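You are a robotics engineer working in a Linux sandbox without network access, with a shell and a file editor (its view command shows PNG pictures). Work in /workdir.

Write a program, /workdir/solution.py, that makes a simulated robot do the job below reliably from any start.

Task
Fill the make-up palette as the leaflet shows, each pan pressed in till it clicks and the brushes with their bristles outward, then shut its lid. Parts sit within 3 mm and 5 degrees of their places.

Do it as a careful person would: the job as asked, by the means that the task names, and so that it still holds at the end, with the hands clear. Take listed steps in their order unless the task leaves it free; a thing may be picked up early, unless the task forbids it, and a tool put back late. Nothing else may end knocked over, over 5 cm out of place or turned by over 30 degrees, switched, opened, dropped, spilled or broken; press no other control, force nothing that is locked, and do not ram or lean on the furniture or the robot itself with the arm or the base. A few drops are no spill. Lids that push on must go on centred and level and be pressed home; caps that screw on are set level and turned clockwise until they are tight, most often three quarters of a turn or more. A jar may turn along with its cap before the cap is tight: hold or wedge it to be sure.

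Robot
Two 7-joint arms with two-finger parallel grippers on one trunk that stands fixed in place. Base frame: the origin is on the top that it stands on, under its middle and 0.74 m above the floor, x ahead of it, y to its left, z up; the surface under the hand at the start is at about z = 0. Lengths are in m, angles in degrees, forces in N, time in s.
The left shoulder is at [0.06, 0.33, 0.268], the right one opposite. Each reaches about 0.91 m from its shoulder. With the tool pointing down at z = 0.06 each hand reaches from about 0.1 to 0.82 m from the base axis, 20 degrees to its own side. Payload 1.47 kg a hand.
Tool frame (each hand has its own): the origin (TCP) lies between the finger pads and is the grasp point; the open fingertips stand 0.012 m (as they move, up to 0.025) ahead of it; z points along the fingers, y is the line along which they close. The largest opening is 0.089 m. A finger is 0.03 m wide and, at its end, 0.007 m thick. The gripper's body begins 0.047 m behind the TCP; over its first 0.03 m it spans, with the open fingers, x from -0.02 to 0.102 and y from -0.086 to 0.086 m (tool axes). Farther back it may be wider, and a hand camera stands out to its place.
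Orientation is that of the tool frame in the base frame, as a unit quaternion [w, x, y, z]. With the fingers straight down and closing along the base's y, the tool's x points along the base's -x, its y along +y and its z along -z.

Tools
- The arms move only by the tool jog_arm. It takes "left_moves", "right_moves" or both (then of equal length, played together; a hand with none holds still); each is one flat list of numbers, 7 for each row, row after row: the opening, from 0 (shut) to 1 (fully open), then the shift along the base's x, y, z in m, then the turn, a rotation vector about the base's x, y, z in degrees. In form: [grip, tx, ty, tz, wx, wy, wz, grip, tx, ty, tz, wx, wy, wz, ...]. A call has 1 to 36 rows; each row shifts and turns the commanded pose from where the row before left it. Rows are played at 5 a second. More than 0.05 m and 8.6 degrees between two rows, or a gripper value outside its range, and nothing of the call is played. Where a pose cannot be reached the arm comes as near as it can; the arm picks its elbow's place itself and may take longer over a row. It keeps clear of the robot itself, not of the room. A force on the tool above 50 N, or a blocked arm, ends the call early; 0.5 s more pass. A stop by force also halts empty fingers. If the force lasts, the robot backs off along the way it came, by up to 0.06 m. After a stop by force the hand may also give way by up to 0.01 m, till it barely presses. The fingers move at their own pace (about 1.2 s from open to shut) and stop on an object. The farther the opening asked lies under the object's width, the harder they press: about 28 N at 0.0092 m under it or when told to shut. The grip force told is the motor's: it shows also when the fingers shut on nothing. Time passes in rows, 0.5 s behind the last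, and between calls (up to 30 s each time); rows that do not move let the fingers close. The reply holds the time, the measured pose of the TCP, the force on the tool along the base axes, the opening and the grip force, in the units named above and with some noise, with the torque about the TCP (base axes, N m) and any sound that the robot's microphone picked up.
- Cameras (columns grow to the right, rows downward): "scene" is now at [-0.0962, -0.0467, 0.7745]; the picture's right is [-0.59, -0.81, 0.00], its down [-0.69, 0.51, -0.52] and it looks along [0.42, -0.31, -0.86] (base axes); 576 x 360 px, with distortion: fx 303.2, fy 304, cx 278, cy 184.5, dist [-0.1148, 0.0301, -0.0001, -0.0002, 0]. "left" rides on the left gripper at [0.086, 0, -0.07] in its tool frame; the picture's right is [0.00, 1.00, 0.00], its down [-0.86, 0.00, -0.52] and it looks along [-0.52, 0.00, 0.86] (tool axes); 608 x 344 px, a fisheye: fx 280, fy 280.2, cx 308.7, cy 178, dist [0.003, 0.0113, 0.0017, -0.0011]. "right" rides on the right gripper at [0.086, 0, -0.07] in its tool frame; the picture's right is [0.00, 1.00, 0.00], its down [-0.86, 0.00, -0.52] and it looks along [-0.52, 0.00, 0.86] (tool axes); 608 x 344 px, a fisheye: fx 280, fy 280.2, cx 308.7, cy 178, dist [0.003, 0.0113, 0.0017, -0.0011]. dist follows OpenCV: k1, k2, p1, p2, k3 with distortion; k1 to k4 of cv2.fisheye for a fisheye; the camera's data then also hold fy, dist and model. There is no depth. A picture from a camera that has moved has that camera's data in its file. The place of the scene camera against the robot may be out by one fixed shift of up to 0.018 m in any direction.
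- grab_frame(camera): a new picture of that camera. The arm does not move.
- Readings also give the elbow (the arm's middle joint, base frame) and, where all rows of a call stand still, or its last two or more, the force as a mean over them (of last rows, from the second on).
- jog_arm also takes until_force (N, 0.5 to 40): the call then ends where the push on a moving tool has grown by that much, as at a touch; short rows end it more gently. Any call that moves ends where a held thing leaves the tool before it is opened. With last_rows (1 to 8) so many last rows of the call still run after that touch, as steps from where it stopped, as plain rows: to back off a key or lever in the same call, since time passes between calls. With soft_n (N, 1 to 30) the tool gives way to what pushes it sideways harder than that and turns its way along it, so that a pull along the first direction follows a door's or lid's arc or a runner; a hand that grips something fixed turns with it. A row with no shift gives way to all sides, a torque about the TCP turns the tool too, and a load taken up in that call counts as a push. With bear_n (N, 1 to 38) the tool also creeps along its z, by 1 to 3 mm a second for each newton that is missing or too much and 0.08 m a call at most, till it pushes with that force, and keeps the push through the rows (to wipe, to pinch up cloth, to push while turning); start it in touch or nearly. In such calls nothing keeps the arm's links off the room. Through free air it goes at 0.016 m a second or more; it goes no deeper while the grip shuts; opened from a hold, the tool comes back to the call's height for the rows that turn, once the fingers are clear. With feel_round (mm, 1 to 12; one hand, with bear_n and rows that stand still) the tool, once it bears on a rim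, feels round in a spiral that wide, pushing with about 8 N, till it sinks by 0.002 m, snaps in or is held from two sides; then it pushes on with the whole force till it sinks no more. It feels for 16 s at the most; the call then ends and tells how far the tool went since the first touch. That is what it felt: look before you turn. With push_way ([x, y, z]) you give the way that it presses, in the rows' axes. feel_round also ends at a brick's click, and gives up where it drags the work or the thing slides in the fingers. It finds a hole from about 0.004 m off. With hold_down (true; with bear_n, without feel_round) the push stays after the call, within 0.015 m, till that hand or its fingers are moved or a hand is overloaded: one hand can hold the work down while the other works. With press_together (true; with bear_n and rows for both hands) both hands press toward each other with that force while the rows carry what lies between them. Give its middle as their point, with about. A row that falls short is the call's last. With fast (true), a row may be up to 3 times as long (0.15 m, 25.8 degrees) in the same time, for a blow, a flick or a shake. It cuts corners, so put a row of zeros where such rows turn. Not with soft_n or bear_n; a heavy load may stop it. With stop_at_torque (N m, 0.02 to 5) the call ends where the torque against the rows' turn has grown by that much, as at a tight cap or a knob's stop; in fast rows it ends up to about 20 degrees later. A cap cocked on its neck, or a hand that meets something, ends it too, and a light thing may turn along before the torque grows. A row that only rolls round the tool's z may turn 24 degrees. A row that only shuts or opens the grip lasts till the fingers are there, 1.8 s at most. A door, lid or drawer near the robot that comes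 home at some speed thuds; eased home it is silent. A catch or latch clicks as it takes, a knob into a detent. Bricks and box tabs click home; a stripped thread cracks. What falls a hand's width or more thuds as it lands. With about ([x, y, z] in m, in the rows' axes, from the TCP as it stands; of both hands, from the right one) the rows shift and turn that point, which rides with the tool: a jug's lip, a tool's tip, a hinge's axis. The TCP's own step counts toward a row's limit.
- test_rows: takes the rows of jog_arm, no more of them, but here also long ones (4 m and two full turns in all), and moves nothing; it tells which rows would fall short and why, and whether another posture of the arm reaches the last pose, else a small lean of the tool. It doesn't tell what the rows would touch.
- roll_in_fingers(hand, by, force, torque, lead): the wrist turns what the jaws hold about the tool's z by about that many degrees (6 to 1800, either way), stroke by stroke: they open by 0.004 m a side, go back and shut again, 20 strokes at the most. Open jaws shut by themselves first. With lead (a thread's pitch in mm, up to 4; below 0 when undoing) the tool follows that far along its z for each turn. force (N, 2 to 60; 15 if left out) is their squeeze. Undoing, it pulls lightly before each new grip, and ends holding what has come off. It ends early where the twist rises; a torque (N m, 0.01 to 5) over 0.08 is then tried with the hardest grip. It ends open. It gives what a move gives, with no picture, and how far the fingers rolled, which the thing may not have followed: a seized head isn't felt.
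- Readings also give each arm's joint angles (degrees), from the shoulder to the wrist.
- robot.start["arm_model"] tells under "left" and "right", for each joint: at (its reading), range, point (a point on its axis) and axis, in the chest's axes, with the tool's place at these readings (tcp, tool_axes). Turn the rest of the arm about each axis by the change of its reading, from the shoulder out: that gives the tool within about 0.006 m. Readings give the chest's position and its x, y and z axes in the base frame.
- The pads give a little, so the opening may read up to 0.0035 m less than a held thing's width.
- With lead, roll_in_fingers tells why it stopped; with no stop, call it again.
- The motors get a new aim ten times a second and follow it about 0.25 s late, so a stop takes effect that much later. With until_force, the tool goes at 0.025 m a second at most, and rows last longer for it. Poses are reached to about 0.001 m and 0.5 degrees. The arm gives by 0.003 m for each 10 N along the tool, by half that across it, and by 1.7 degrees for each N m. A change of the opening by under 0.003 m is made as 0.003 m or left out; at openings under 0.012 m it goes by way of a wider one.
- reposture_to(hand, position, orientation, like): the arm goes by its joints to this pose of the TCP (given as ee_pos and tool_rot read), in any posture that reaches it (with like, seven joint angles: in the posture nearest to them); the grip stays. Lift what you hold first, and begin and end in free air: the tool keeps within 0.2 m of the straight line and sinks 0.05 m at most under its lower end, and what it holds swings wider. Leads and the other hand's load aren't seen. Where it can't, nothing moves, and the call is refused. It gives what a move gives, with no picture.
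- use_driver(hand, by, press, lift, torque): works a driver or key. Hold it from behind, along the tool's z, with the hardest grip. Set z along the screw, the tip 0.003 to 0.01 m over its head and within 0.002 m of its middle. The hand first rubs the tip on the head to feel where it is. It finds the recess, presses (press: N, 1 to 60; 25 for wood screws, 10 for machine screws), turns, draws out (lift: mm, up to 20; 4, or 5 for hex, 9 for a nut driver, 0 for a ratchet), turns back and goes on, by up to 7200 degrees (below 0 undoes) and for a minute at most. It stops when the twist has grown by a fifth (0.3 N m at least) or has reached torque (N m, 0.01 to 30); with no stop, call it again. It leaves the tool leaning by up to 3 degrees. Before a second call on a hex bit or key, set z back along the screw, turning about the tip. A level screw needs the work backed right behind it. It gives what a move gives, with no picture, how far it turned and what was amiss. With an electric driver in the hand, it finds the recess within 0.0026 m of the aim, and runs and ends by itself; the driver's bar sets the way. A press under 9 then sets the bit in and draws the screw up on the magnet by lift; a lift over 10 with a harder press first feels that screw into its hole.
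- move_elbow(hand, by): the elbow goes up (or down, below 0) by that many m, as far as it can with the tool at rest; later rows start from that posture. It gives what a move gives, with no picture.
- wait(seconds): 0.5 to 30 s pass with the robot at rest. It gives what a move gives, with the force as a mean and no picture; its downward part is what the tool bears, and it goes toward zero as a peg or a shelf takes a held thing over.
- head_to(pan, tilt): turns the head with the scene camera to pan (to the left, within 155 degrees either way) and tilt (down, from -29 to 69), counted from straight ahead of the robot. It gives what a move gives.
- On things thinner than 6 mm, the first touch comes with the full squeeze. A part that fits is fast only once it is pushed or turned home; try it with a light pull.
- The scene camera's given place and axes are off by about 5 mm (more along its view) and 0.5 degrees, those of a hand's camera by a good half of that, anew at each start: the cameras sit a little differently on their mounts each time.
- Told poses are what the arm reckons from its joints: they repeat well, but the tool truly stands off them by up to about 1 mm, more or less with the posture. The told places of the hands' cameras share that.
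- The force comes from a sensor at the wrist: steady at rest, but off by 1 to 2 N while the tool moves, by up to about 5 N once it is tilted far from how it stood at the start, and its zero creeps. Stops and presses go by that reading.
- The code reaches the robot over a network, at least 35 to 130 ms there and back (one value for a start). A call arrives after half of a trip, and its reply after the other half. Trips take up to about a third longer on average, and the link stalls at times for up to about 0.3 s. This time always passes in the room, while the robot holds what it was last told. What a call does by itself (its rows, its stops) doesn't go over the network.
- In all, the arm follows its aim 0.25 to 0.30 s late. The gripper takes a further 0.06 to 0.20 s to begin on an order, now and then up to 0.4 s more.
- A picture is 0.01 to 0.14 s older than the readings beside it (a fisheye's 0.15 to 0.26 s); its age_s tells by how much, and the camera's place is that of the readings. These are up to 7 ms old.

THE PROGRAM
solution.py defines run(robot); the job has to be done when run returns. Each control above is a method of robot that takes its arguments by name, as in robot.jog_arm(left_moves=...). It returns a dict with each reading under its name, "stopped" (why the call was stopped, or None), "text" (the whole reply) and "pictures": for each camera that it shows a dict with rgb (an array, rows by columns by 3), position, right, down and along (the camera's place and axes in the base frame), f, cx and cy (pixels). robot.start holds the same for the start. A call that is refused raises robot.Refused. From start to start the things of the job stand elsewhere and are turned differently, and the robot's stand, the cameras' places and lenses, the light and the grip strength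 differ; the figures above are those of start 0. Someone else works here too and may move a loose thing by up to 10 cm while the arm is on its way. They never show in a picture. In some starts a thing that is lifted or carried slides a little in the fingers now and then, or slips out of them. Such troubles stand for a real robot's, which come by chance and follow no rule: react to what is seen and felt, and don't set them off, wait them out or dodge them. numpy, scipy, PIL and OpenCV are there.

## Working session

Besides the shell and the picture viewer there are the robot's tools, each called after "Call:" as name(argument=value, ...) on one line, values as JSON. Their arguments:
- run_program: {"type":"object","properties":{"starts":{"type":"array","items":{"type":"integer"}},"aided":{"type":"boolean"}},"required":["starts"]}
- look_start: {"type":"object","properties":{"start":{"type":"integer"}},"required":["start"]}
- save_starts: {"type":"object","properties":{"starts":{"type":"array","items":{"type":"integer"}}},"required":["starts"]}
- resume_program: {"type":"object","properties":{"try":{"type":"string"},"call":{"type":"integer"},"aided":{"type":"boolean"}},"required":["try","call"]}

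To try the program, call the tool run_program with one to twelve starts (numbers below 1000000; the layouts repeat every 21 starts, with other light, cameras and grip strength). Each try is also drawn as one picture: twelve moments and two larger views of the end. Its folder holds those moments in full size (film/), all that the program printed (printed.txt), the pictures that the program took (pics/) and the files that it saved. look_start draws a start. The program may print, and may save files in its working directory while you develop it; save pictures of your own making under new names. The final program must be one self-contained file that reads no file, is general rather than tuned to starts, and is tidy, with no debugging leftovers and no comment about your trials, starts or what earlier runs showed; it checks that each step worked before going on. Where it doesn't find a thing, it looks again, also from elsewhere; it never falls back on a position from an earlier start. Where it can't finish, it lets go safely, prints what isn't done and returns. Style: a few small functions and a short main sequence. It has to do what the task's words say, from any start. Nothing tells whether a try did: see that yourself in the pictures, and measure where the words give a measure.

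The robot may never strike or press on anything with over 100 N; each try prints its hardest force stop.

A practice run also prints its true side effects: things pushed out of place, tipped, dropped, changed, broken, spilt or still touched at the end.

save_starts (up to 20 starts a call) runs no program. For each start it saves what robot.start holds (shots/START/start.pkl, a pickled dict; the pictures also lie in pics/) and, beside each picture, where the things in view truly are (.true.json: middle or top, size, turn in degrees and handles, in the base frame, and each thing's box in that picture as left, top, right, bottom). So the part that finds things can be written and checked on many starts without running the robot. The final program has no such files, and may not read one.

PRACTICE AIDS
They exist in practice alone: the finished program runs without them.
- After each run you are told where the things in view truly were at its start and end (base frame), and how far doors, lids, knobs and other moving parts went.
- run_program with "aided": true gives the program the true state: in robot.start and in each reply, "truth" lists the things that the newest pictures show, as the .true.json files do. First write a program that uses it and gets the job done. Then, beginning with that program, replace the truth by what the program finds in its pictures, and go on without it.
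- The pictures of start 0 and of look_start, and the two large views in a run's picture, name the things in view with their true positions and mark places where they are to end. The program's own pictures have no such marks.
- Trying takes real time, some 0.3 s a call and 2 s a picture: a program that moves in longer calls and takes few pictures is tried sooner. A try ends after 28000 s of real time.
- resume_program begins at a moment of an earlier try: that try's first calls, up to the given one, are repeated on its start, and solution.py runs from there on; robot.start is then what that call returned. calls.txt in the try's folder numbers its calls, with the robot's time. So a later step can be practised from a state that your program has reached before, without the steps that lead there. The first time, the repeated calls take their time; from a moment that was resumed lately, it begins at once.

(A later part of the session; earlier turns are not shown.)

```bash
cd /workdir && ls && wc -l src/* && cat src/a_head.py src/b_kin.py src/c_world.py
```

```text
build.sh
carve.py
carved.pkl
carveshow.py
data
dev_run.py
dev_util.py
dump.py
f1.txt
f2.txt
fake.py
feas.py
feas2.py
feas3.py
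kin.py
kin0.py
lay.py
lib.py
mont.py
ov.py
pics
runs
shots
solution.py
src
start0
t1.py
t10.py
t11.py
t12.py
t13.py
t14.py
t2.py
t3.py
t4.py
t5.py
t6.py
t7.py
t8.py
t9.py
truth.py
util.py
vis0.py
   47 src/a_head.py
  133 src/b_kin.py
  199 src/c_world.py
  107 src/d_arm.py
   79 src/e_view.py
  101 src/f_find.py
  114 src/f_parts.py
  146 src/g_plan.py
  382 src/h_job.py
 1308 total
"""Fill the make-up palette as its leaflet shows and shut the lid."""
import copy
import itertools
from dataclasses import dataclass, replace

import cv2
import numpy as np
from scipy import ndimage
from scipy.optimize import least_squares, linear_sum_assignment
from scipy.sparse.csgraph import dijkstra
from scipy.spatial.distance import cdist
from scipy.spatial.transform import Rotation

X, Y, Z = np.eye(3)


class Failed(Exception):
    """A step did not work."""


def unit(v):
    return v / np.maximum(np.linalg.norm(v, axis=-1, keepdims=True), 1e-12)


def wrap(angle, period=2 * np.pi):
    return (angle + period / 2) % period - period / 2


def rot_z(angle):
    R = np.zeros(np.shape(angle) + (3, 3))
    R[..., 0, 0] = R[..., 1, 1] = np.cos(angle)
    R[..., 1, 0], R[..., 0, 1], R[..., 2, 2] = np.sin(angle), -np.sin(angle), 1
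    return R


def rot(vector):
    return Rotation.from_rotvec(vector).as_matrix()


def grid(corner, step, shape):
    return corner + step * np.moveaxis(np.indices(shape), 0, -1)


def tool_axes(yaw, lean=0.0):
    """Fingers down, camera on the side opposite to yaw; a positive lean raises the camera."""
    return rot_z(yaw) @ np.diag([-1.0, 1, -1]) @ rot(lean * Y)


# ---------------------------------------------------------------- the robot's build

HANDS = ('left', 'right')
BASE = {'left': np.array([.06, .33, 0]), 'right': np.array([.06, -.33, 0])}
JOINT_ORIGIN = np.array([(0, 0, .268), (0, 0, 0), (0, -.293, 0), (.0525, 0, 0),
                         (.0775, -.3425, 0), (0, 0, 0), (.076, .097, 0)])
JOINT_TWIST = [rot(np.radians(a) * X) for a in (0, -90, 90, 90, 90, 90, -90)]
JOINT_SIGN = {'left': np.array([-1, 1, -1, -1, -1, 1, -1]), 'right': np.array([1, 1, 1, -1, 1, 1, 1])}
JOINT_ZERO = np.array([0, 0, 0, 180, 0, 0, 0])
JOINT_RANGE = np.radians([(-171, 171), (-112, 114), (-171, 171), (4, 155), (-171, 171), (-90, 172), (-171, 171)])
JOINT_WEIGHT = np.array([1, 1, .8, .8, .5, .5, .2])
FLANGE = .1498
MAX_OPENING = .089
PAD_HALF = .016


def chain(start, end, radius, step=.03):
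    """Spheres (x, y, z, radius) along a line."""
    count = int(np.ceil(np.linalg.norm(np.subtract(end, start)) / step)) + 1
    return [(*centre, radius) for centre in np.linspace(start, end, count)]


LINK_SPHERES = [
    chain((0, 0, 0), (0, 0, .16), .061) + chain((-.06, 0, .03), (-.08, 0, .03), .03),
    chain((0, 0, -.1), (0, 0, -.02), .058) + chain((0, -.01, 0), (0, .04, 0), .06),
    chain((0, 0, .04), (0, 0, .075), .056) + chain((0, -.03, .072), (0, -.1, .065), .05)
    + chain((0, -.12, .04), (0, -.17, 0), .052),
    chain((0, 0, -.11), (.03, 0, -.04), .052) + chain((.0525, 0, 0), (.0525, -.03, 0), .054),
    chain((0, 0, .03), (0, 0, .065), .054) + chain((.02, -.015, .065), (.0775, -.06, .06), .048)
    + chain((.0775, -.08, .045), (.0775, -.15, 0), .048),
    chain((0, 0, -.18), (0, 0, -.12), .045) + chain((0, .02, -.1), (0, .06, -.05), .04)
    + chain((0, .06, -.025), (0, .06, 0), .04),
    chain((0, 0, -.02), (0, 0, .02), .044) + chain((.03, 0, 0), (.076, 0, 0), .044)
    + chain((.076, .03, 0), (.076, .08, 0), .044)]
LINK_OF = np.concatenate([[link] * len(spheres) for link, spheres in enumerate(LINK_SPHERES)])
ARM_SPHERES = np.concatenate(LINK_SPHERES)
MAST_SPHERES = np.array(
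    chain((0, 0, .01), (0, 0, .035), .052) + chain((0, 0, .06), (0, 0, .11), .036)
    + chain((-.1, 0, .13), (.035, 0, .13), .034, .02) + chain((-.07, 0, .16), (-.13, 0, .7), .04)
    + chain((-.11, -.03, .76), (-.11, .03, .76), .07))


def fingertip(opening):
    """How far the fingertips stand ahead of the TCP."""
    return np.sqrt(.055 ** 2 - (opening / 2 - .009) ** 2) - .0297


def hand_spheres(opening):
    """The gripper and its camera in the tool frame."""
    tip, gap = fingertip(opening), opening / 2
    spheres = [(0, 0, -.15, .042), (-.042, 0, -.1, .024), (.093, 0, -.083, .024),
               (.065, 0, -.105, .018), (.045, 0, -.12, .018)]
    for side in (-1, 1):
        spheres += [(0, side * .02, -.072, .028), (0, side * .012, -.11, .036), (0, side * .035, -.092, .022),
                    (0, side * (gap + .026), tip - .083, .017), (0, side * (gap + .025), tip - .061, .014)]
        for out, back, radius in ((.0035, .0035, .0035), (.0035, .009, .0035), (.0055, .017, .0055),
                                  (.0055, .027, .0055), (.009, .037, .009), (.013, .047, .012)):
            y, x = side * (gap + out), PAD_HALF - radius
            spheres += chain((-x, y, tip - back), (x, y, tip - back), radius, 2 * radius)
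    return np.array(spheres)


def link_frames(hand, Q):
    """Origins and axes of the base and the seven links for each posture; the last origin is the TCP."""
    Q = np.atleast_2d(Q)
    origins, axes = [np.tile(BASE[hand], (len(Q), 1))], [np.tile(np.eye(3), (len(Q), 1, 1))]
    for joint in range(7):
        origins.append(origins[-1] + axes[-1] @ JOINT_ORIGIN[joint])
        axes.append(axes[-1] @ JOINT_TWIST[joint] @ rot_z(Q[:, joint]))
    origins[7] = origins[7] + FLANGE * axes[7][:, :, 2]
    return np.stack(origins, 1), np.stack(axes, 1)


def tool_pose(hand, q):
    origins, axes = link_frames(hand, q)
    return origins[0, 7], axes[0, 7]


def body_spheres(hand, Q, gripper):
    """Centres (posture, sphere, xyz), radii and link numbers of the whole arm."""
    origins, axes = link_frames(hand, Q)
    spheres, links = np.vstack([ARM_SPHERES, gripper]), np.r_[LINK_OF, [7] * len(gripper)]
    centres = [origins[:, [link]] + spheres[links == link, :3] @ axes[:, link].swapaxes(1, 2) for link in range(8)]
    return np.concatenate(centres, 1), spheres[:, 3], links


def within_range(Q):
    return ((Q > JOINT_RANGE[:, 0]) & (Q < JOINT_RANGE[:, 1])).all(-1)


def postures(hand, p, R):
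    """The postures that put the TCP at a pose, in closed form for a sweep of the last joint."""
    q7 = np.radians(np.arange(-168, 169, 3.0))
    R6 = R @ rot_z(-q7) @ JOINT_TWIST[6].T
    wrist = p - FLANGE * R[:, 2] - R6 @ JOINT_ORIGIN[6] - BASE[hand] - JOINT_ORIGIN[0]
    upper, fore = np.array([.0525, 0, .293]), JOINT_ORIGIN[4]
    a, b = np.linalg.norm(upper), np.linalg.norm(fore)
    bend = ((wrist ** 2).sum(1) - a * a - b * b) / (2 * a * b)
    q4 = np.pi - np.arccos(np.clip(bend, -1, 1)) - np.arcsin(upper[0] / a) - np.arcsin(fore[0] / b)
    R34 = JOINT_TWIST[3] @ rot_z(q4)
    line, line3, forearm3 = unit(wrist), unit(upper + R34 @ fore), R34 @ -Y
    normal3, axis6 = np.cross(line3, Y), R6[:, :, 2]
    along = (axis6 * line).sum(1)
    across = axis6 - along[:, None] * line
    swing = -(forearm3 * line3).sum(1) * along / ((forearm3 * normal3).sum(1) * np.linalg.norm(across, axis=1) + 1e-12)
    solved, swing, found = (abs(bend) < 1) & (abs(swing) < 1), np.clip(swing, -1, 1)[:, None], []
    for side, flip in itertools.product((1, -1), (0, 1)):
        normal = swing * unit(across) + side * np.sqrt(1 - swing ** 2) * np.cross(line, unit(across))
        R3 = (np.stack([line, normal, np.cross(line, normal)], 2)
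              @ np.stack([line3, normal3, np.cross(line3, normal3)], 1))
        M = (R3 @ R34 @ JOINT_TWIST[4]).swapaxes(1, 2) @ R6
        Q = np.stack([wrap(np.arctan2(R3[:, 1, 2], R3[:, 0, 2]) + flip * np.pi),
                      np.arccos(np.clip(R3[:, 2, 2], -1, 1)) * (1 - 2 * flip),
                      wrap(np.arctan2(R3[:, 2, 1], -R3[:, 2, 0]) + flip * np.pi), q4,
                      np.arctan2(M[:, 0, 2], -M[:, 1, 2]), np.arctan2(M[:, 2, 0], M[:, 2, 1]), q7], 1)
        found.append(Q[solved & within_range(Q)])
    return np.concatenate(found)


def follow(hand, Q, poses):
    """Postures (pose, posture, joint) as the TCP is jogged through poses with the least joint motion."""
    track = []
    for point, R in poses:
        for _ in range(2):
            origins, axes = link_frames(hand, Q)
            joints = axes[:, 1:, :, 2]
            jacobian = np.concatenate([np.cross(joints, origins[:, 7:] - origins[:, 1:]), joints], 2).swapaxes(1, 2)
            turn = Rotation.from_matrix(R @ axes[:, 7].swapaxes(1, 2)).as_rotvec()
            Q = Q + (np.linalg.pinv(jacobian) @ np.c_[point - origins[:, 7], turn][..., None])[..., 0]
        track.append(Q)
    return np.array(track)


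# ---------------------------------------------------------------- the work

PALETTE_SIZE = np.array([.244, .136, .013])
HINGE = np.array([0, .07, .013])
LID_LENGTH, LID_DEPTH, LID_OPEN = .138, .012, np.radians(140)
SEAT = .008
SIZES = {'square': np.array([.03, .03, .012]), 'round': np.array([.042, .042, .012]),
         'brush': np.array([.1, .01, .01])}
BACK_ROW = ('champagne', 'gilt', 'copper', 'cocoa', 'plum', 'petal')
FRONT_ROW = ('frost', 'slate', 'moss', 'lagoon', 'navy', 'poppy')
COLUMNS = (-.0987, -.0631, -.0275, .0081, .0436, .0914)
# The leaflet, in its order: each part's shape, place and turn in the palette's frame (y toward the hinge).
LEAFLET = {name: ('round' if name == row[-1] else 'square', (x, y), 0.0)
           for row, y in ((BACK_ROW, .04), (FRONT_ROW, -.04)) for name, x in zip(row, COLUMNS)}
LEAFLET.update({'pink brush': ('brush', (-.057, 0), np.pi), 'white brush': ('brush', (.057, 0), 0.0)})


@dataclass
class Thing:
    """Something that lies flat: the middle of its underside and its turn (a brush: toward its bristles)."""
    name: str
    shape: str
    foot: np.ndarray
    yaw: float

    @property
    def size(self):
        return SIZES.get(self.shape, PALETTE_SIZE)

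    def at(self, offset):
        return self.foot + np.asarray(offset) @ rot_z(self.yaw).T

    def box(self):
        return self.at(self.size[2] / 2 * Z), rot_z(self.yaw), self.size / 2


def place_of(name, palette):
    shape, (x, y), yaw = LEAFLET[name]
    return Thing(name, shape, palette.at((x, y, SEAT)), palette.yaw + yaw)


def lid_frame(palette, angle):
    """The hinge's middle and the lid's axes: along the hinge, from the free edge to it, and outward."""
    return palette.at(HINGE), rot_z(palette.yaw) @ rot(-angle * X)


def box_distance(points, box):
    centre, axes, half = box
    over = abs((points - centre) @ axes) - half
    return np.linalg.norm(np.maximum(over, 0), axis=-1) + np.minimum(over.max(-1), 0)


PARK = {'left': np.radians([60, -20, 0, 75, 0, 95, 0]), 'right': np.radians([0, -20, 0, 140, 0, 90, 0])}
GRID_CORNER, GRID_STEP, GRID_SHAPE = np.array([-.2, -1.0, 0]), .01, (105, 180, 45)


class World:
    """What the arms have to keep clear of."""

    def __init__(self):
        self.wall = -np.inf
        self.field = None
        self.palette = None
        self.lid = LID_OPEN
        self.parts = {}
        self.fitted = []
        self.last_seen = np.array([.25, -.2, 0])
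        self.posture = {}
        self.shunned = []
        self.random = np.random.default_rng(0)

    def lose(self, name):
        self.last_seen = self.parts.pop(name).foot

    def set_heights(self, heights):
        """Take a height map for the surroundings, without the things and the robot, which are known better."""
        cells = grid(GRID_CORNER, GRID_STEP, GRID_SHAPE)
        floor = cells[:, :, 0]
        known = (floor[..., 0] < -.06) | (floor[..., 1] < self.wall + .025)
        for foot in (*BASE.values(), np.zeros(3)):
            known |= np.linalg.norm(floor - foot, axis=-1) < .115
        for box in self.boxes(['lid']):
            distance = box_distance(floor, box)
            known |= (distance < .005) | (distance < .03) & (heights < .07)
        self.field = (ndimage.distance_transform_edt(cells[..., 2] >= (heights * ~known)[..., None]) - .5) * GRID_STEP
        self.heights = heights * ~known

    def boxes(self, skip):
        boxes = {name: part.box() for name, part in self.parts.items()}
        if self.palette:
            hinge, axes = lid_frame(self.palette, self.lid)
            half = np.array([PALETTE_SIZE[0], LID_LENGTH, LID_DEPTH]) / 2
            boxes.update(palette=self.palette.box(), lid=(hinge + axes @ (half * (0, -1, 1)), axes, half))
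        return [box for name, box in boxes.items() if name not in skip]

    def around(self, points):
        """The distance from the surroundings, which are all lower than 0.3 m."""
        cells = np.moveaxis((points - GRID_CORNER) / GRID_STEP, -1, 0)
        return np.maximum(ndimage.map_coordinates(self.field, cells, order=1, mode='nearest'), points[..., 2] - .3)

    def room(self, centres, radii, skip):
        """Clearance of spheres from the wall, the table, the surroundings and the work."""
        work = np.full(centres.shape[:-1], .05) + radii
        low = centres[..., 2] - radii < .2
        for box in self.boxes(skip):
            work[low] = np.minimum(work[low], box_distance(centres[low], box))
        gaps = (centres[..., 1] - self.wall - .008, centres[..., 2], self.around(centres), work)
        return np.stack([(gap - radii).min(-1) for gap in gaps], -1)

    def clearance(self, hand, Q, gripper, skip=(), others=PARK):
        """Spare distance (posture, kind of obstacle) beyond a margin that grows with the thickness of the link."""
        centres, radii, links = body_spheres(hand, Q, gripper)
        padded = radii + np.minimum(.25 * radii, .012)
        other = HANDS[hand == 'left']
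        idle, idle_radii, _ = body_spheres(other, others[other], hand_spheres(MAX_OPENING))
        fixed = np.vstack([np.c_[idle[0], idle_radii], MAST_SPHERES])
        moving = links >= 2
        robot = (cdist(centres[:, moving].reshape(-1, 3), fixed[:, :3]) - fixed[:, 3]).min(1)
        robot = (robot.reshape(len(centres), -1) - padded[moving]).min(1)
        for outer, inner in ((links >= 6, links <= 2), (links == 7, (links == 3) | (links == 4))):
            apart = np.linalg.norm(centres[:, outer, None] - centres[:, None, inner], axis=-1)
            robot = np.minimum(robot, (apart - padded[outer, None] - radii[inner]).min((1, 2)))
        return np.c_[self.room(centres[:, moving], padded[moving], skip), robot]

    def hand_fits(self, poses, gripper, skip):
        centres = np.array([p + gripper[:, :3] @ R.T for p, R in poses])
        return self.room(centres, gripper[:, 3] * 1.25, skip).min() >= 0

    def reach(self, hand, poses, gripper, skip=()):
        """The cost and first posture of the best way to jog the TCP through poses, or None."""
        if not self.hand_fits(poses, gripper, skip):
            return None
        Q = postures(hand, *poses[-1])
        if not len(Q):
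            return None
        cost = (.15 * abs(Q - self.posture[hand]) @ JOINT_WEIGHT + .3 * abs(Q[:, 2]) + .3 * abs(Q[:, 4])
                + 4 * np.maximum(.3 - Q[:, 3], 0) + 2 * np.maximum(abs(Q) - 2.7, 0).sum(1)
                + 2 * np.maximum(abs(Q[:, [1, 2, 4]]) - 1.5, 0).sum(1) + .3 * (abs(Q[:, 1]) < .07))
        cost += sum(3 * (abs(Q - q).max(1) < .5) for q in self.shunned)
        order = np.argsort(cost)
        for batch in np.array_split(order, len(order) // 24 + 1):
            batch = batch[self.clearance(hand, Q[batch], gripper, skip).min(1) >= 0]
            if not len(batch):
                continue
            track = follow(hand, Q[batch], poses[::-1])
            spare = self.clearance(hand, track.reshape(-1, 7), gripper, skip).reshape(len(poses), -1, 5).min(0)
            smooth = abs(np.diff(track, axis=0, prepend=track[:1])).max((0, 2)) < .25
            fine = (spare.min(1) >= 0) & within_range(track).all(0) & smooth
            if fine.any():
                total = cost[batch] + 25 * np.maximum(.03 - spare[:, [0, 2, 4]], 0).sum(1)
                best = np.argmin(np.where(fine, total, np.inf))
                return total[best], track[-1, best]
        return None

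    def route(self, hand, goal, gripper):
        """Postures between which the joints can go straight to the goal, from a lazily checked road map, or None."""
        start, random = self.posture[hand], self.random
        needed = np.minimum(self.clearance(hand, np.array([start, goal]), gripper, (), self.posture).min(0) - .003, .012)

        def free(Q):
            return (self.clearance(hand, Q, gripper, (), self.posture) >= needed).all(1) & within_range(Q * .98)

        nodes = [start, goal]
        for q in (start, goal):
            p, R = tool_pose(hand, q)
            nodes += list(follow(hand, q[None], [(p + up * Z, R) for up in np.arange(.03, .25, .03)])[1::2, 0])
        nodes, checked = np.array(nodes), {}
        for spread in (0, .15, .3, .5, .7, 1, 1):
            if spread:
                extra = start + random.random((120, 1)) * (goal - start) + random.normal(0, spread, (120, 7))
                nodes = np.vstack([nodes, extra[free(extra)][:40]])
            length = cdist(nodes * JOINT_WEIGHT, nodes * JOINT_WEIGHT) + .15
            for (i, j), is_free in checked.items():
                length[i, j] = length[j, i] = length[i, j] * is_free
            for _ in range(120):
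                previous = dijkstra(length, indices=1, return_predecessors=True)[1]
                path = [0]
                while path[-1] > 1 or len(path) == 1:
                    path.append(previous[path[-1]])
                if path[-1] < 0:
                    break
                for i, j in zip(path, path[1:]):
                    if (i, j) not in checked:
                        checked[i, j] = all(free(Q).all() for Q in between(nodes[i], nodes[j]))
                    if not checked[i, j]:
                        length[i, j] = length[j, i] = 0
                        break
                else:
                    return nodes[path]
        return None


def between(a, b):
    """Postures on the straight way from a to b: a coarse batch, then the rest."""
    count = int(abs(b - a) @ (.6, .6, .4, .5, .25, .25, .1) / .02) + 8
    Q = np.linspace(a, b, count)
    return Q[3::6], Q
```

```bash
cd /workdir && cat src/d_arm.py src/e_view.py
```

```text
# ---------------------------------------------------------------- moving

def hops(hand, a, b):
    """Cut a straight joint move into pieces in which the tool stays near a straight line."""
    for count in itertools.count(int(abs(b - a)[:6].max() / 1.4) + 1):
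        tcp = link_frames(hand, np.linspace(a, b, 8 * count + 1))[0][:, 7]
        pieces = [tcp[i:i + 9] for i in range(0, 8 * count, 8)]
        if all(np.linalg.norm(p - np.linspace(p[0], p[-1], 9), axis=1).max() < .12
               and min(p[0, 2], p[-1, 2]) - p[:, 2].min() < .025 for p in pieces):
            return np.linspace(a, b, count + 1)[1:]


class Arms:
    """Both arms: one works while the other stays parked."""

    def __init__(self, robot, world):
        self.robot, self.world, self.reading = robot, world, {}
        self.opening = {hand: MAX_OPENING for hand in HANDS}
        self.load = {hand: () for hand in HANDS}
        self.retreat = {hand: [] for hand in HANDS}
        self.held = None
        self.mount = {camera: np.zeros(6) for camera in (*HANDS, 'scene')}
        self.note(robot.start)

    def note(self, reply):
        self.reading = reply
        for hand in HANDS:
            angles = JOINT_SIGN[hand] * np.array(reply[hand + '_joint angles']) + JOINT_ZERO
            self.world.posture[hand] = np.radians(angles)
        return reply

    def pose(self, hand):
        w, *xyz = self.reading[hand + '_tool_rot']
        return np.array(self.reading[hand + '_ee_pos']), Rotation.from_quat([*xyz, w]).as_matrix()

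    def width(self, hand):
        return self.reading[hand + '_width']

    def jog(self, hand, poses=(), opening=None, step=.04, **stops):
        """Move the TCP straight through poses; with none, only the fingers move."""
        if opening is not None:
            self.opening[hand] = opening
        moves = [] if poses else [np.zeros(6)]
        for (p0, R0), (p1, R1) in itertools.pairwise([self.pose(hand), *poses]):
            turn = Rotation.from_matrix(R1 @ R0.T).as_rotvec(degrees=True)
            count = int(max(np.linalg.norm(p1 - p0) / step, np.linalg.norm(turn) / 8)) + 1
            moves += [np.r_[p1 - p0, turn] / count] * count
        rows = [float(value) for move in moves for value in (self.opening[hand] / MAX_OPENING, *move)]
        return self.note(self.robot.jog_arm(**{hand + '_moves': rows}, **stops))

    def glide(self, hand, poses, skip, **stops):
        """Jog through poses, if the whole arm stays clear on that way."""
        track = follow(hand, self.world.posture[hand][None], poses)[:, 0]
        spare = self.world.clearance(hand, track, hand_spheres(self.width(hand)), skip, self.world.posture)
        if (spare.min(0) < (-.005, -.003, -.008, -.002, -.008)).any() or not within_range(track).all():
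            self.world.shunned.append(track[-1])
            raise Failed(f'the way of the {hand} arm is not clear {spare.min(0).round(3)}')
        return self.jog(hand, poses, **stops)

    def back_off(self, hand):
        """Go back the way that the hand has come down."""
        poses, self.retreat[hand] = self.retreat[hand], []
        height = self.pose(hand)[0][2]
        poses = [pose for pose in poses[:-1] if pose[0][2] > height] + poses[-1:]
        if poses:
            self.jog(hand, poses)

    def hop(self, hand, q, pose):
        x, y, z, w = Rotation.from_matrix(pose[1]).as_quat()
        like = (np.degrees(q) - JOINT_ZERO) * JOINT_SIGN[hand]
        try:
            reply = self.note(self.robot.reposture_to(hand=hand, position=pose[0].tolist(),
                                                      orientation=[w, x, y, z], like=like.tolist()))
        except self.robot.Refused:
            return False
        if reply['stopped']:
            raise Failed(reply['stopped'])
        origins = link_frames(hand, [q, self.world.posture[hand]])[0]
        return abs(origins[0] - origins[1]).max() < .04 and abs(self.world.posture[hand] - q).max() < .6

    def travel(self, hand, goal):
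        """Go by the joints to a posture, around everything known; plan anew where the arm strays or refuses."""
        gripper = np.vstack([hand_spheres(self.width(hand)), *self.load[hand]])
        for _ in range(3):
            path = self.world.route(hand, goal, gripper)
            if path is not None and all(self.hop(hand, q, tool_pose(hand, q))
                                        for a, b in zip(path, path[1:]) for q in hops(hand, a, b)):
                return
        self.world.shunned.append(goal)
        raise Failed(f'the {hand} arm found no way')

    def park(self, hand):
        if abs(self.world.posture[hand] - PARK[hand])[:6].max() > .15:
            self.travel(hand, np.r_[PARK[hand][:6], self.world.posture[hand][6]])

    def go(self, hand, goal, opening=None):
        """Park the other arm and travel."""
        self.park(HANDS[hand == 'left'])
        if opening is not None and opening < self.width(hand) - .002:
            self.jog(hand, opening=opening)
        self.travel(hand, goal)
        if opening is not None and opening > self.width(hand) + .002:
            self.jog(hand, opening=opening)

    def look(self, camera):
        return View(self.robot.grab_frame(camera=camera)['pictures'][camera], self.mount[camera])


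# ---------------------------------------------------------------- pictures

LEAFLET_SLOPE = 3.0
CAMERA_AT = np.array([.086, 0, -.07])
# Logarithms of red, green and blue to lightness, saturation and hue; the wood's grain leaves the hue alone.
TONE = np.float32([(.3, .5, .2), (.45, .44, -.89), (.89, -1.34, .45)])


class View:
    """A picture as tones against the table's wood, with its camera; mount corrects the camera's told place."""

    def __init__(self, picture, mount=np.zeros(6)):
        self.picture, self.mount = picture, mount
        self.told = np.array([picture[axis] for axis in ('right', 'down', 'along')]).T
        self.rgb = cv2.GaussianBlur(np.float32(picture['rgb']), (0, 0), .7)
        tone = np.log(self.rgb + 8) @ TONE.T
        smooth, lit = cv2.GaussianBlur(tone, (0, 0), 1.3), self.rgb[..., 0] > 45
        warm = smooth[lit & (smooth[..., 1] > .14)]
        counts, *edges = np.histogram2d(warm[:, 1], warm[:, 2], 50, ((.1, .6), (-.25, .25)), weights=warm[:, 1] ** 2)
        peak = np.unravel_index(ndimage.gaussian_filter(counts, 1.5).argmax(), counts.shape)
        usual = np.median(warm[np.hypot(warm[:, 1] - edges[0][peak[0]], warm[:, 2] - edges[1][peak[1]]) < .06], 0)
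        self.tone, smooth, self.usual = tone - usual, smooth - usual, usual
        self.level = float(np.exp(usual[0]))
        self.wood = np.uint8(lit & (abs(smooth[..., 1]) < .17) & (abs(smooth[..., 2]) < .035))

    @property
    def position(self):
        return self.picture['position'] + self.told @ self.mount[:3]

    def project(self, points):
        lens = self.picture
        x, y, z = np.moveaxis((points - self.position) @ self.told @ rot(self.mount[3:]), -1, 0)
        k, radius = lens['dist'], np.hypot(x, y) + 1e-9
        angle = np.arctan2(radius, z)
        if lens['model'] == 'fisheye':
            bent = angle * np.polyval([*k[::-1], 1], np.minimum(angle, 1.5) ** 2)
        else:
            slope = np.tan(np.minimum(angle, 1.1))
            bent = slope * np.polyval([k[4], k[1], k[0], 1], slope ** 2)
        return np.stack([lens['cx'] + lens['f'] * bent * x / radius, lens['cy'] + lens['fy'] * bent * y / radius], -1)

    def covers(self, pixels):
        return ((pixels > 1) & (pixels < np.array(self.wood.shape[::-1]) - 2)).all(-1)

    def sample(self, image, points):
        return pixels_at(image, self.project(points))


def pixels_at(image, pixels):
    """The image at fractional pixels; zero outside it."""
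    values = cv2.remap(image, np.float32(pixels).reshape(len(pixels), -1, 2), None, cv2.INTER_LINEAR)
    return values.reshape(pixels.shape[:-1] + image.shape[2:])


def find_wall(views):
    """The y of the wall on the right, where the table's wood ends."""
    table = grid(np.array([-.08, -1.1, 0]), .004, (170, 200, 1))[:, :, 0]
    wood = ndimage.binary_opening(np.any([view.sample(view.wood, table) for view in views], 0), np.ones((5, 5)))
    rows = wood.any(1)
    if not rows.any():
        raise Failed('the table is not in view')
    return np.percentile(table[0, wood[rows].argmax(1), 1], 10)


def find_heights(views):
    """How high things may stand: all is free from the lowest point up through which the table has been seen."""
    voxels, free = grid(GRID_CORNER, GRID_STEP, GRID_SHAPE), np.zeros(GRID_SHAPE, bool)
    for view in views:
        inside = view.sample(cv2.distanceTransform(view.wood, cv2.DIST_L2, 3), voxels)
        margin = .007 if view.picture['model'] == 'fisheye' else .03
        free |= inside > np.maximum(margin * view.picture['f'] / np.linalg.norm(voxels - view.position, axis=-1), 4)
    heights = ndimage.grey_closing(np.where(free.any(2), free.argmax(2), GRID_SHAPE[2]) * GRID_STEP, 2)
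    leaflets = ndimage.binary_dilation(ndimage.binary_opening(heights > .3, np.ones((9, 15))), iterations=8)
    for row in range(1, len(heights)):
        slope = np.where(leaflets[row] & (heights[row - 1] < .3), LEAFLET_SLOPE * GRID_STEP, np.inf)
        heights[row] = np.minimum(heights[row], heights[row - 1] + slope)
    return heights
```

```bash
cd /workdir && cat src/f_find.py src/f_parts.py
```

```text
# ---------------------------------------------------------------- finding the palette

MOUNT_DOUBT = np.array([.002, .002, .004, .005, .005, .005])
BLOOM = -.15


def rectangle(half, spacing):
    """Points along a rectangle's sides and the outward direction at each."""
    points, outward = [], []
    for way, side in itertools.product((0, 1), (-1, 1)):
        length = half[1 - way] - spacing
        for along in np.linspace(-length, length, int(2 * length / spacing) + 1):
            outward.append(side * (X, Y)[way])
            points.append(outward[-1] * half[way] + along * (Y, X)[way])
    return np.array(points), np.array(outward)


def seek_edges(view, points, ways, reach, clear):
    """The first clear edge in the picture, going each way across each point: pixels, normals and contrast."""
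    pixels = view.project(points)
    normals = unit(view.project(points + 1e-3 * np.cross(Z, ways)) - pixels) @ [[0, 1], [-1, 0]]
    steps = np.arange(-reach - 1, reach + 1.1, .25)
    profile = pixels_at(view.rgb, pixels[:, None] + steps[:, None] * normals[:, None])
    change = np.linalg.norm(profile[:, 8:] - profile[:, :-8], axis=2) / view.level
    peaks = change * (change == ndimage.maximum_filter1d(change, 7))
    first = (peaks >= clear * peaks.max(1, keepdims=True)).argmax(1)
    contrast = change[np.arange(len(first)), first]
    weight = np.maximum(change - .75 * contrast[:, None], 1e-9) * (abs(np.arange(change.shape[1]) - first[:, None]) < 5)
    pixels = pixels + (weight @ steps[4:-4] / weight.sum(1))[:, None] * normals
    return pixels, normals, contrast * view.covers(pixels + 3 * normals) * view.covers(pixels - 3 * normals)


def palette_edges(view, palette, reach):
    """Points of the palette's outline, in its frame, and where the view shows them against the wood."""
    points, outward = rectangle(PALETTE_SIZE / 2, .004)
    side_seen = (((view.position - palette.foot) @ rot_z(palette.yaw) - points) * outward).sum(1) > 0
    points[~side_seen, 2] = PALETTE_SIZE[2]
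    pixels, normals, contrast = seek_edges(view, palette.at(points), -outward @ rot_z(palette.yaw).T, reach, 1)
    outside, inside = pixels_at(view.wood, np.stack([pixels - 4 * normals, pixels + 4 * normals]))
    good = (contrast > .08) & (outside > inside)
    return points[good], pixels[good], normals[good]


def fit_palette(views, palette, reaches, calibrate=False):
    """The palette's pose that suits its outline in the views, and the length of outline that agrees with it.

    With calibrate, the views, all of one camera, get that camera's true mount. Without, the height is left a
    little free, which takes up what is amiss in the camera's."""
    def moved(values):
        return replace(palette, foot=np.r_[values[:2], 0 if calibrate else values[3]], yaw=values[2])

    def misfit(values):
        errors = [values[3:] / (MOUNT_DOUBT if calibrate else .001)]
        for view, (points, pixels, normals) in zip(views, edges):
            if calibrate:
                view.mount = values[3:]
            errors.append(((view.project(moved(values).at(points)) - pixels) * normals).sum(1) - BLOOM)
        return np.concatenate(errors)

    values = np.r_[palette.foot[:2], palette.yaw, views[0].mount if calibrate else 0]
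    for reach in reaches:
        edges = [palette_edges(view, moved(values), reach) for view in views]
        values = least_squares(misfit, values, loss='cauchy', f_scale=reach / 4, x_scale=.01).x
    errors = misfit(values)[len(values) - 3:]
    agreed = np.concatenate([points for points, _, _ in edges])[abs(errors) < 1]
    ends = np.isclose(abs(agreed[:, 0]), PALETTE_SIZE[0] / 2)
    return moved(values), min(ends.sum(), (~ends).sum() / 3) * .004


def spot_palette(views, wall):
    """The palette roughly: a dark rectangle of its size in the wood; its hinge may be on either side."""
    step = .004
    table = grid(np.array([-.05, wall, PALETTE_SIZE[2] / 2]), step, (170, 300, 1))[:, :, 0]
    wood = np.any([view.sample(view.wood, table) for view in views], 0)
    dark = np.any([view.sample(view.tone, table)[..., 0] < -.5 for view in views], 0) & ~wood
    patch, found = grid(np.array([-.16, -.16, 0]), step, (81, 81, 1))[:, :, 0], []
    for yaw in np.radians(np.arange(0, 180, 3)):
        beyond = np.concatenate([side * (patch @ rot_z(yaw))[..., :2] - PALETTE_SIZE[:2] / 2 for side in (-1, 1)], 2)
        strips = [(beyond.argmax(2) == side) & (abs(beyond.max(2) - .009) < .005) for side in range(4)]
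        score = cv2.filter2D(np.float32(dark), -1, mean_over(beyond.max(2) < 0)) ** 6
        score *= np.prod([cv2.filter2D(np.float32(wood), -1, mean_over(strip)) for strip in strips], 0)
        found.append((score.max(), yaw, table.reshape(-1, 3)[score.argmax()]))
    score, yaw, middle = max(found, key=lambda best: best[0])
    if score < .15:
        raise Failed('the palette is not in view')
    return Thing('palette', 'palette', middle * (1, 1, 0), yaw)


def mean_over(mask):
    return np.float32(mask / mask.sum())


def hinge_signs(views, palette):
    """How well the golden knuckles show where the hinge should be, and the wood paler behind the lid."""
    hinge, axes = lid_frame(palette, LID_OPEN)
    knuckles = palette.at(HINGE + np.outer([-.08, -.07, -.06, .06, .07, .08], X))
    plate = hinge + grid(np.array([-.1, -.12, LID_DEPTH]), .01, (21, 11, 1))[:, :, 0] @ axes.T
    behind = [view.sample(view.tone, plate)[view.sample(view.wood, plate) > 0, 1] for view in views]
    return np.mean([view.sample(view.tone, knuckles)[:, 1] for view in views]) - 2 * np.concatenate([[0], *behind]).mean()


# ---------------------------------------------------------------- finding the parts

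FAINT = .04
GREY = np.array([0, -.33, -.01])
TONES = {'champagne': (.34, -.15, -.02), 'gilt': (-.07, .49, -.18), 'copper': (-.24, .49, .27),
         'cocoa': (-.69, -.02, .19), 'plum': (-.5, -.65, .65), 'petal': (.12, -.23, .44),
         'frost': (.47, -.34, -.02), 'slate': (-.3, -.37, -.01), 'moss': (-.33, .13, -.58),
         'lagoon': (-.32, -.77, -.91), 'navy': (-.62, -.94, .08), 'poppy': (-.54, .09, .94),
         'pink brush': (.13, -.22, .27), 'white brush': (.4, -.27, -.01)}
# The face of one colour on top of each shape: its size, its middle along the part, and how much of its box it fills.
FACES = {'square': ((.0285, .0285), 0, 1), 'round': ((.0405, .0405), 0, .785), 'brush': ((.0675, .0097), -.0163, 1)}


def colour_misfit(name, tone):
    """How ill a tone suits a part, allowing for the clear lid, which greys what lies behind it."""
    colour, clear = np.array(TONES[name]) - GREY, np.linspace(.35, 1.1, 16)[:, None]
    doubt = np.array([.1, .04, .025]) + .1 * abs(colour)
    return ((((tone - GREY - clear * colour) / doubt) ** 2).sum(1) + (3 * (1 - clear[:, 0])) ** 2).min()


def patches(view, corner, step, shape):
    """Patches of even colour at the height of the parts' tops: shape, misfit, middle and direction of each."""
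    tone = view.sample(view.tone, grid(corner, step, (*shape, 1))[:, :, 0])
    finder = cv2.MSER_create(5, int(3e-4 / step ** 2), int(1.7e-3 / step ** 2), .6, 0)
    for channel, gain in enumerate((100, 130, 130)):
        for region in finder.detectRegions(np.uint8(np.clip(128 + gain * tone[..., channel], 0, 255)))[0]:
            middle, sides, angle = cv2.minAreaRect(np.ascontiguousarray(region[:, ::-1]))
            size = (np.sort(sides)[::-1] + .5) * step
            for kind, (face, _, fill) in FACES.items():
                misfit = (((size - face) / (.002 + .04 * np.array(face))) ** 2).sum()
                misfit += ((len(region) * step ** 2 / size.prod() - fill) / .1) ** 2
                if misfit < 12:
                    yaw = np.radians(angle + 90 * (sides[1] > sides[0]))
                    yield kind, misfit, corner + step * np.r_[region.mean(0)[::-1], 0], yaw


def face_outline(shape):
    """Points round a part's top face, in its frame, and the outward direction at each."""
    face, offset, _ = FACES[shape]
    if shape == 'round':
        outward = rot_z(np.linspace(0, 2 * np.pi, 48, endpoint=False)) @ X
        points = outward * face[0] / 2
    else:
        points, outward = rectangle(np.array(face) / 2, .002)
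    return points + (offset, 0, SIZES[shape][2]), outward


def fit_face(view, part, height_doubt=1e-4):
    """The part moved so that its top face suits the view, and the share of that outline that shows."""
    points, outward = face_outline(part.shape)
    scale = view.picture['f'] / np.linalg.norm(view.position - part.foot)

    def moved(values):
        return replace(part, foot=part.foot + values[:3], yaw=part.yaw + values[3])

    def misfit(values):
        errors = ((view.project(moved(values).at(points)) - pixels) * normals).sum(1) + values[4] * 100
        return np.r_[errors * (contrast > FAINT), values[2:] / (height_doubt * 2, 1, .003)]

    values = np.zeros(5)
    for reach in (.003 * scale + 1, .0015 * scale + 1):
        guess = moved(values)
        pixels, normals, contrast = seek_edges(view, guess.at(points), outward @ rot_z(guess.yaw).T, reach, .5)
        values = least_squares(misfit, values, loss='soft_l1', f_scale=.3, x_scale=.01).x
    return moved(values), ((abs(misfit(values)[:-3]) < .6 + .0003 * scale) & (contrast > FAINT)).mean()


def bristles(view, middle, yaw):
    """How much the line beyond a brush handle's end stands out from what lies on both sides of it."""
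    lines = grid(np.array([.037, -.011, -.003]), np.array([.002, .011, 0]), (13, 3, 1))[:, :, 0]
    left, line, right = view.sample(view.tone, middle + lines @ rot_z(yaw).T).swapaxes(0, 1)
    return np.minimum(abs(line - left).sum(1), abs(line - right).sum(1)).mean()


def spot_parts(view, wall):
    """What a view may show: (worth, part) for each patch and each part that it resembles."""
    spots, taken = [], []
    around = rot_z(np.linspace(0, 2 * np.pi, 36)) @ X
    for shape, misfit, middle, yaw in sorted(patches(view, np.array([-.1, wall, .011]), .00125, (580, 920)),
                                             key=lambda patch: patch[1]):
        if any(np.linalg.norm(middle - other) < .015 for other in taken):
            continue
        face, offset, _ = FACES[shape]
        ring = middle + (around * np.r_[np.array(face) * .7 + .012, 0]) @ rot_z(yaw).T
        inner = middle + (around * np.r_[np.array(face) * .25, 0]) @ rot_z(yaw).T
        wood = view.sample(view.wood, ring) > 0
        if wood.mean() < .45 or not view.covers(view.project(ring)).mean() > .8:
            continue
        tone = np.median(view.sample(view.tone, inner), 0) - np.median(view.sample(view.tone, ring)[wood, 0]) * X
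        if shape == 'brush':
            yaw += np.pi * (bristles(view, middle, yaw) < bristles(view, middle, yaw + np.pi))
        misfits = {name: colour_misfit(name, tone) for name in LEAFLET if LEAFLET[name][0] == shape}
        if min(misfits.values()) > 20:
            continue
        part, share = fit_face(view, Thing('', shape, middle * (1, 1, 0) - offset * rot_z(yaw)[:, 0], yaw))
        if share > .55:
            taken.append(middle)
            nearness = min(view.position[2] / np.linalg.norm(view.position - part.foot) ** 2, 4)
            spots += [(nearness * share ** 2 * np.exp(-misfit / 6), replace(part, name=name))
                      for name, misfit in misfits.items() if misfit < 20]
    return spots


def name_parts(spots, names):
    """Each of the named parts that the spots show, where the views agree best."""
    found = {}
    votes = [(sum(w for w, other in spots if other.name == part.name and np.linalg.norm(other.foot - part.foot) < .02)
              + worth, part) for worth, part in spots if part.name in names]
    for vote, part in sorted(votes, key=lambda pair: -pair[0]):
        if vote > .5 and part.name not in found and all(np.linalg.norm(part.foot - other.foot) > .018 for other in found.values()):
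            found[part.name] = part
    return found
```

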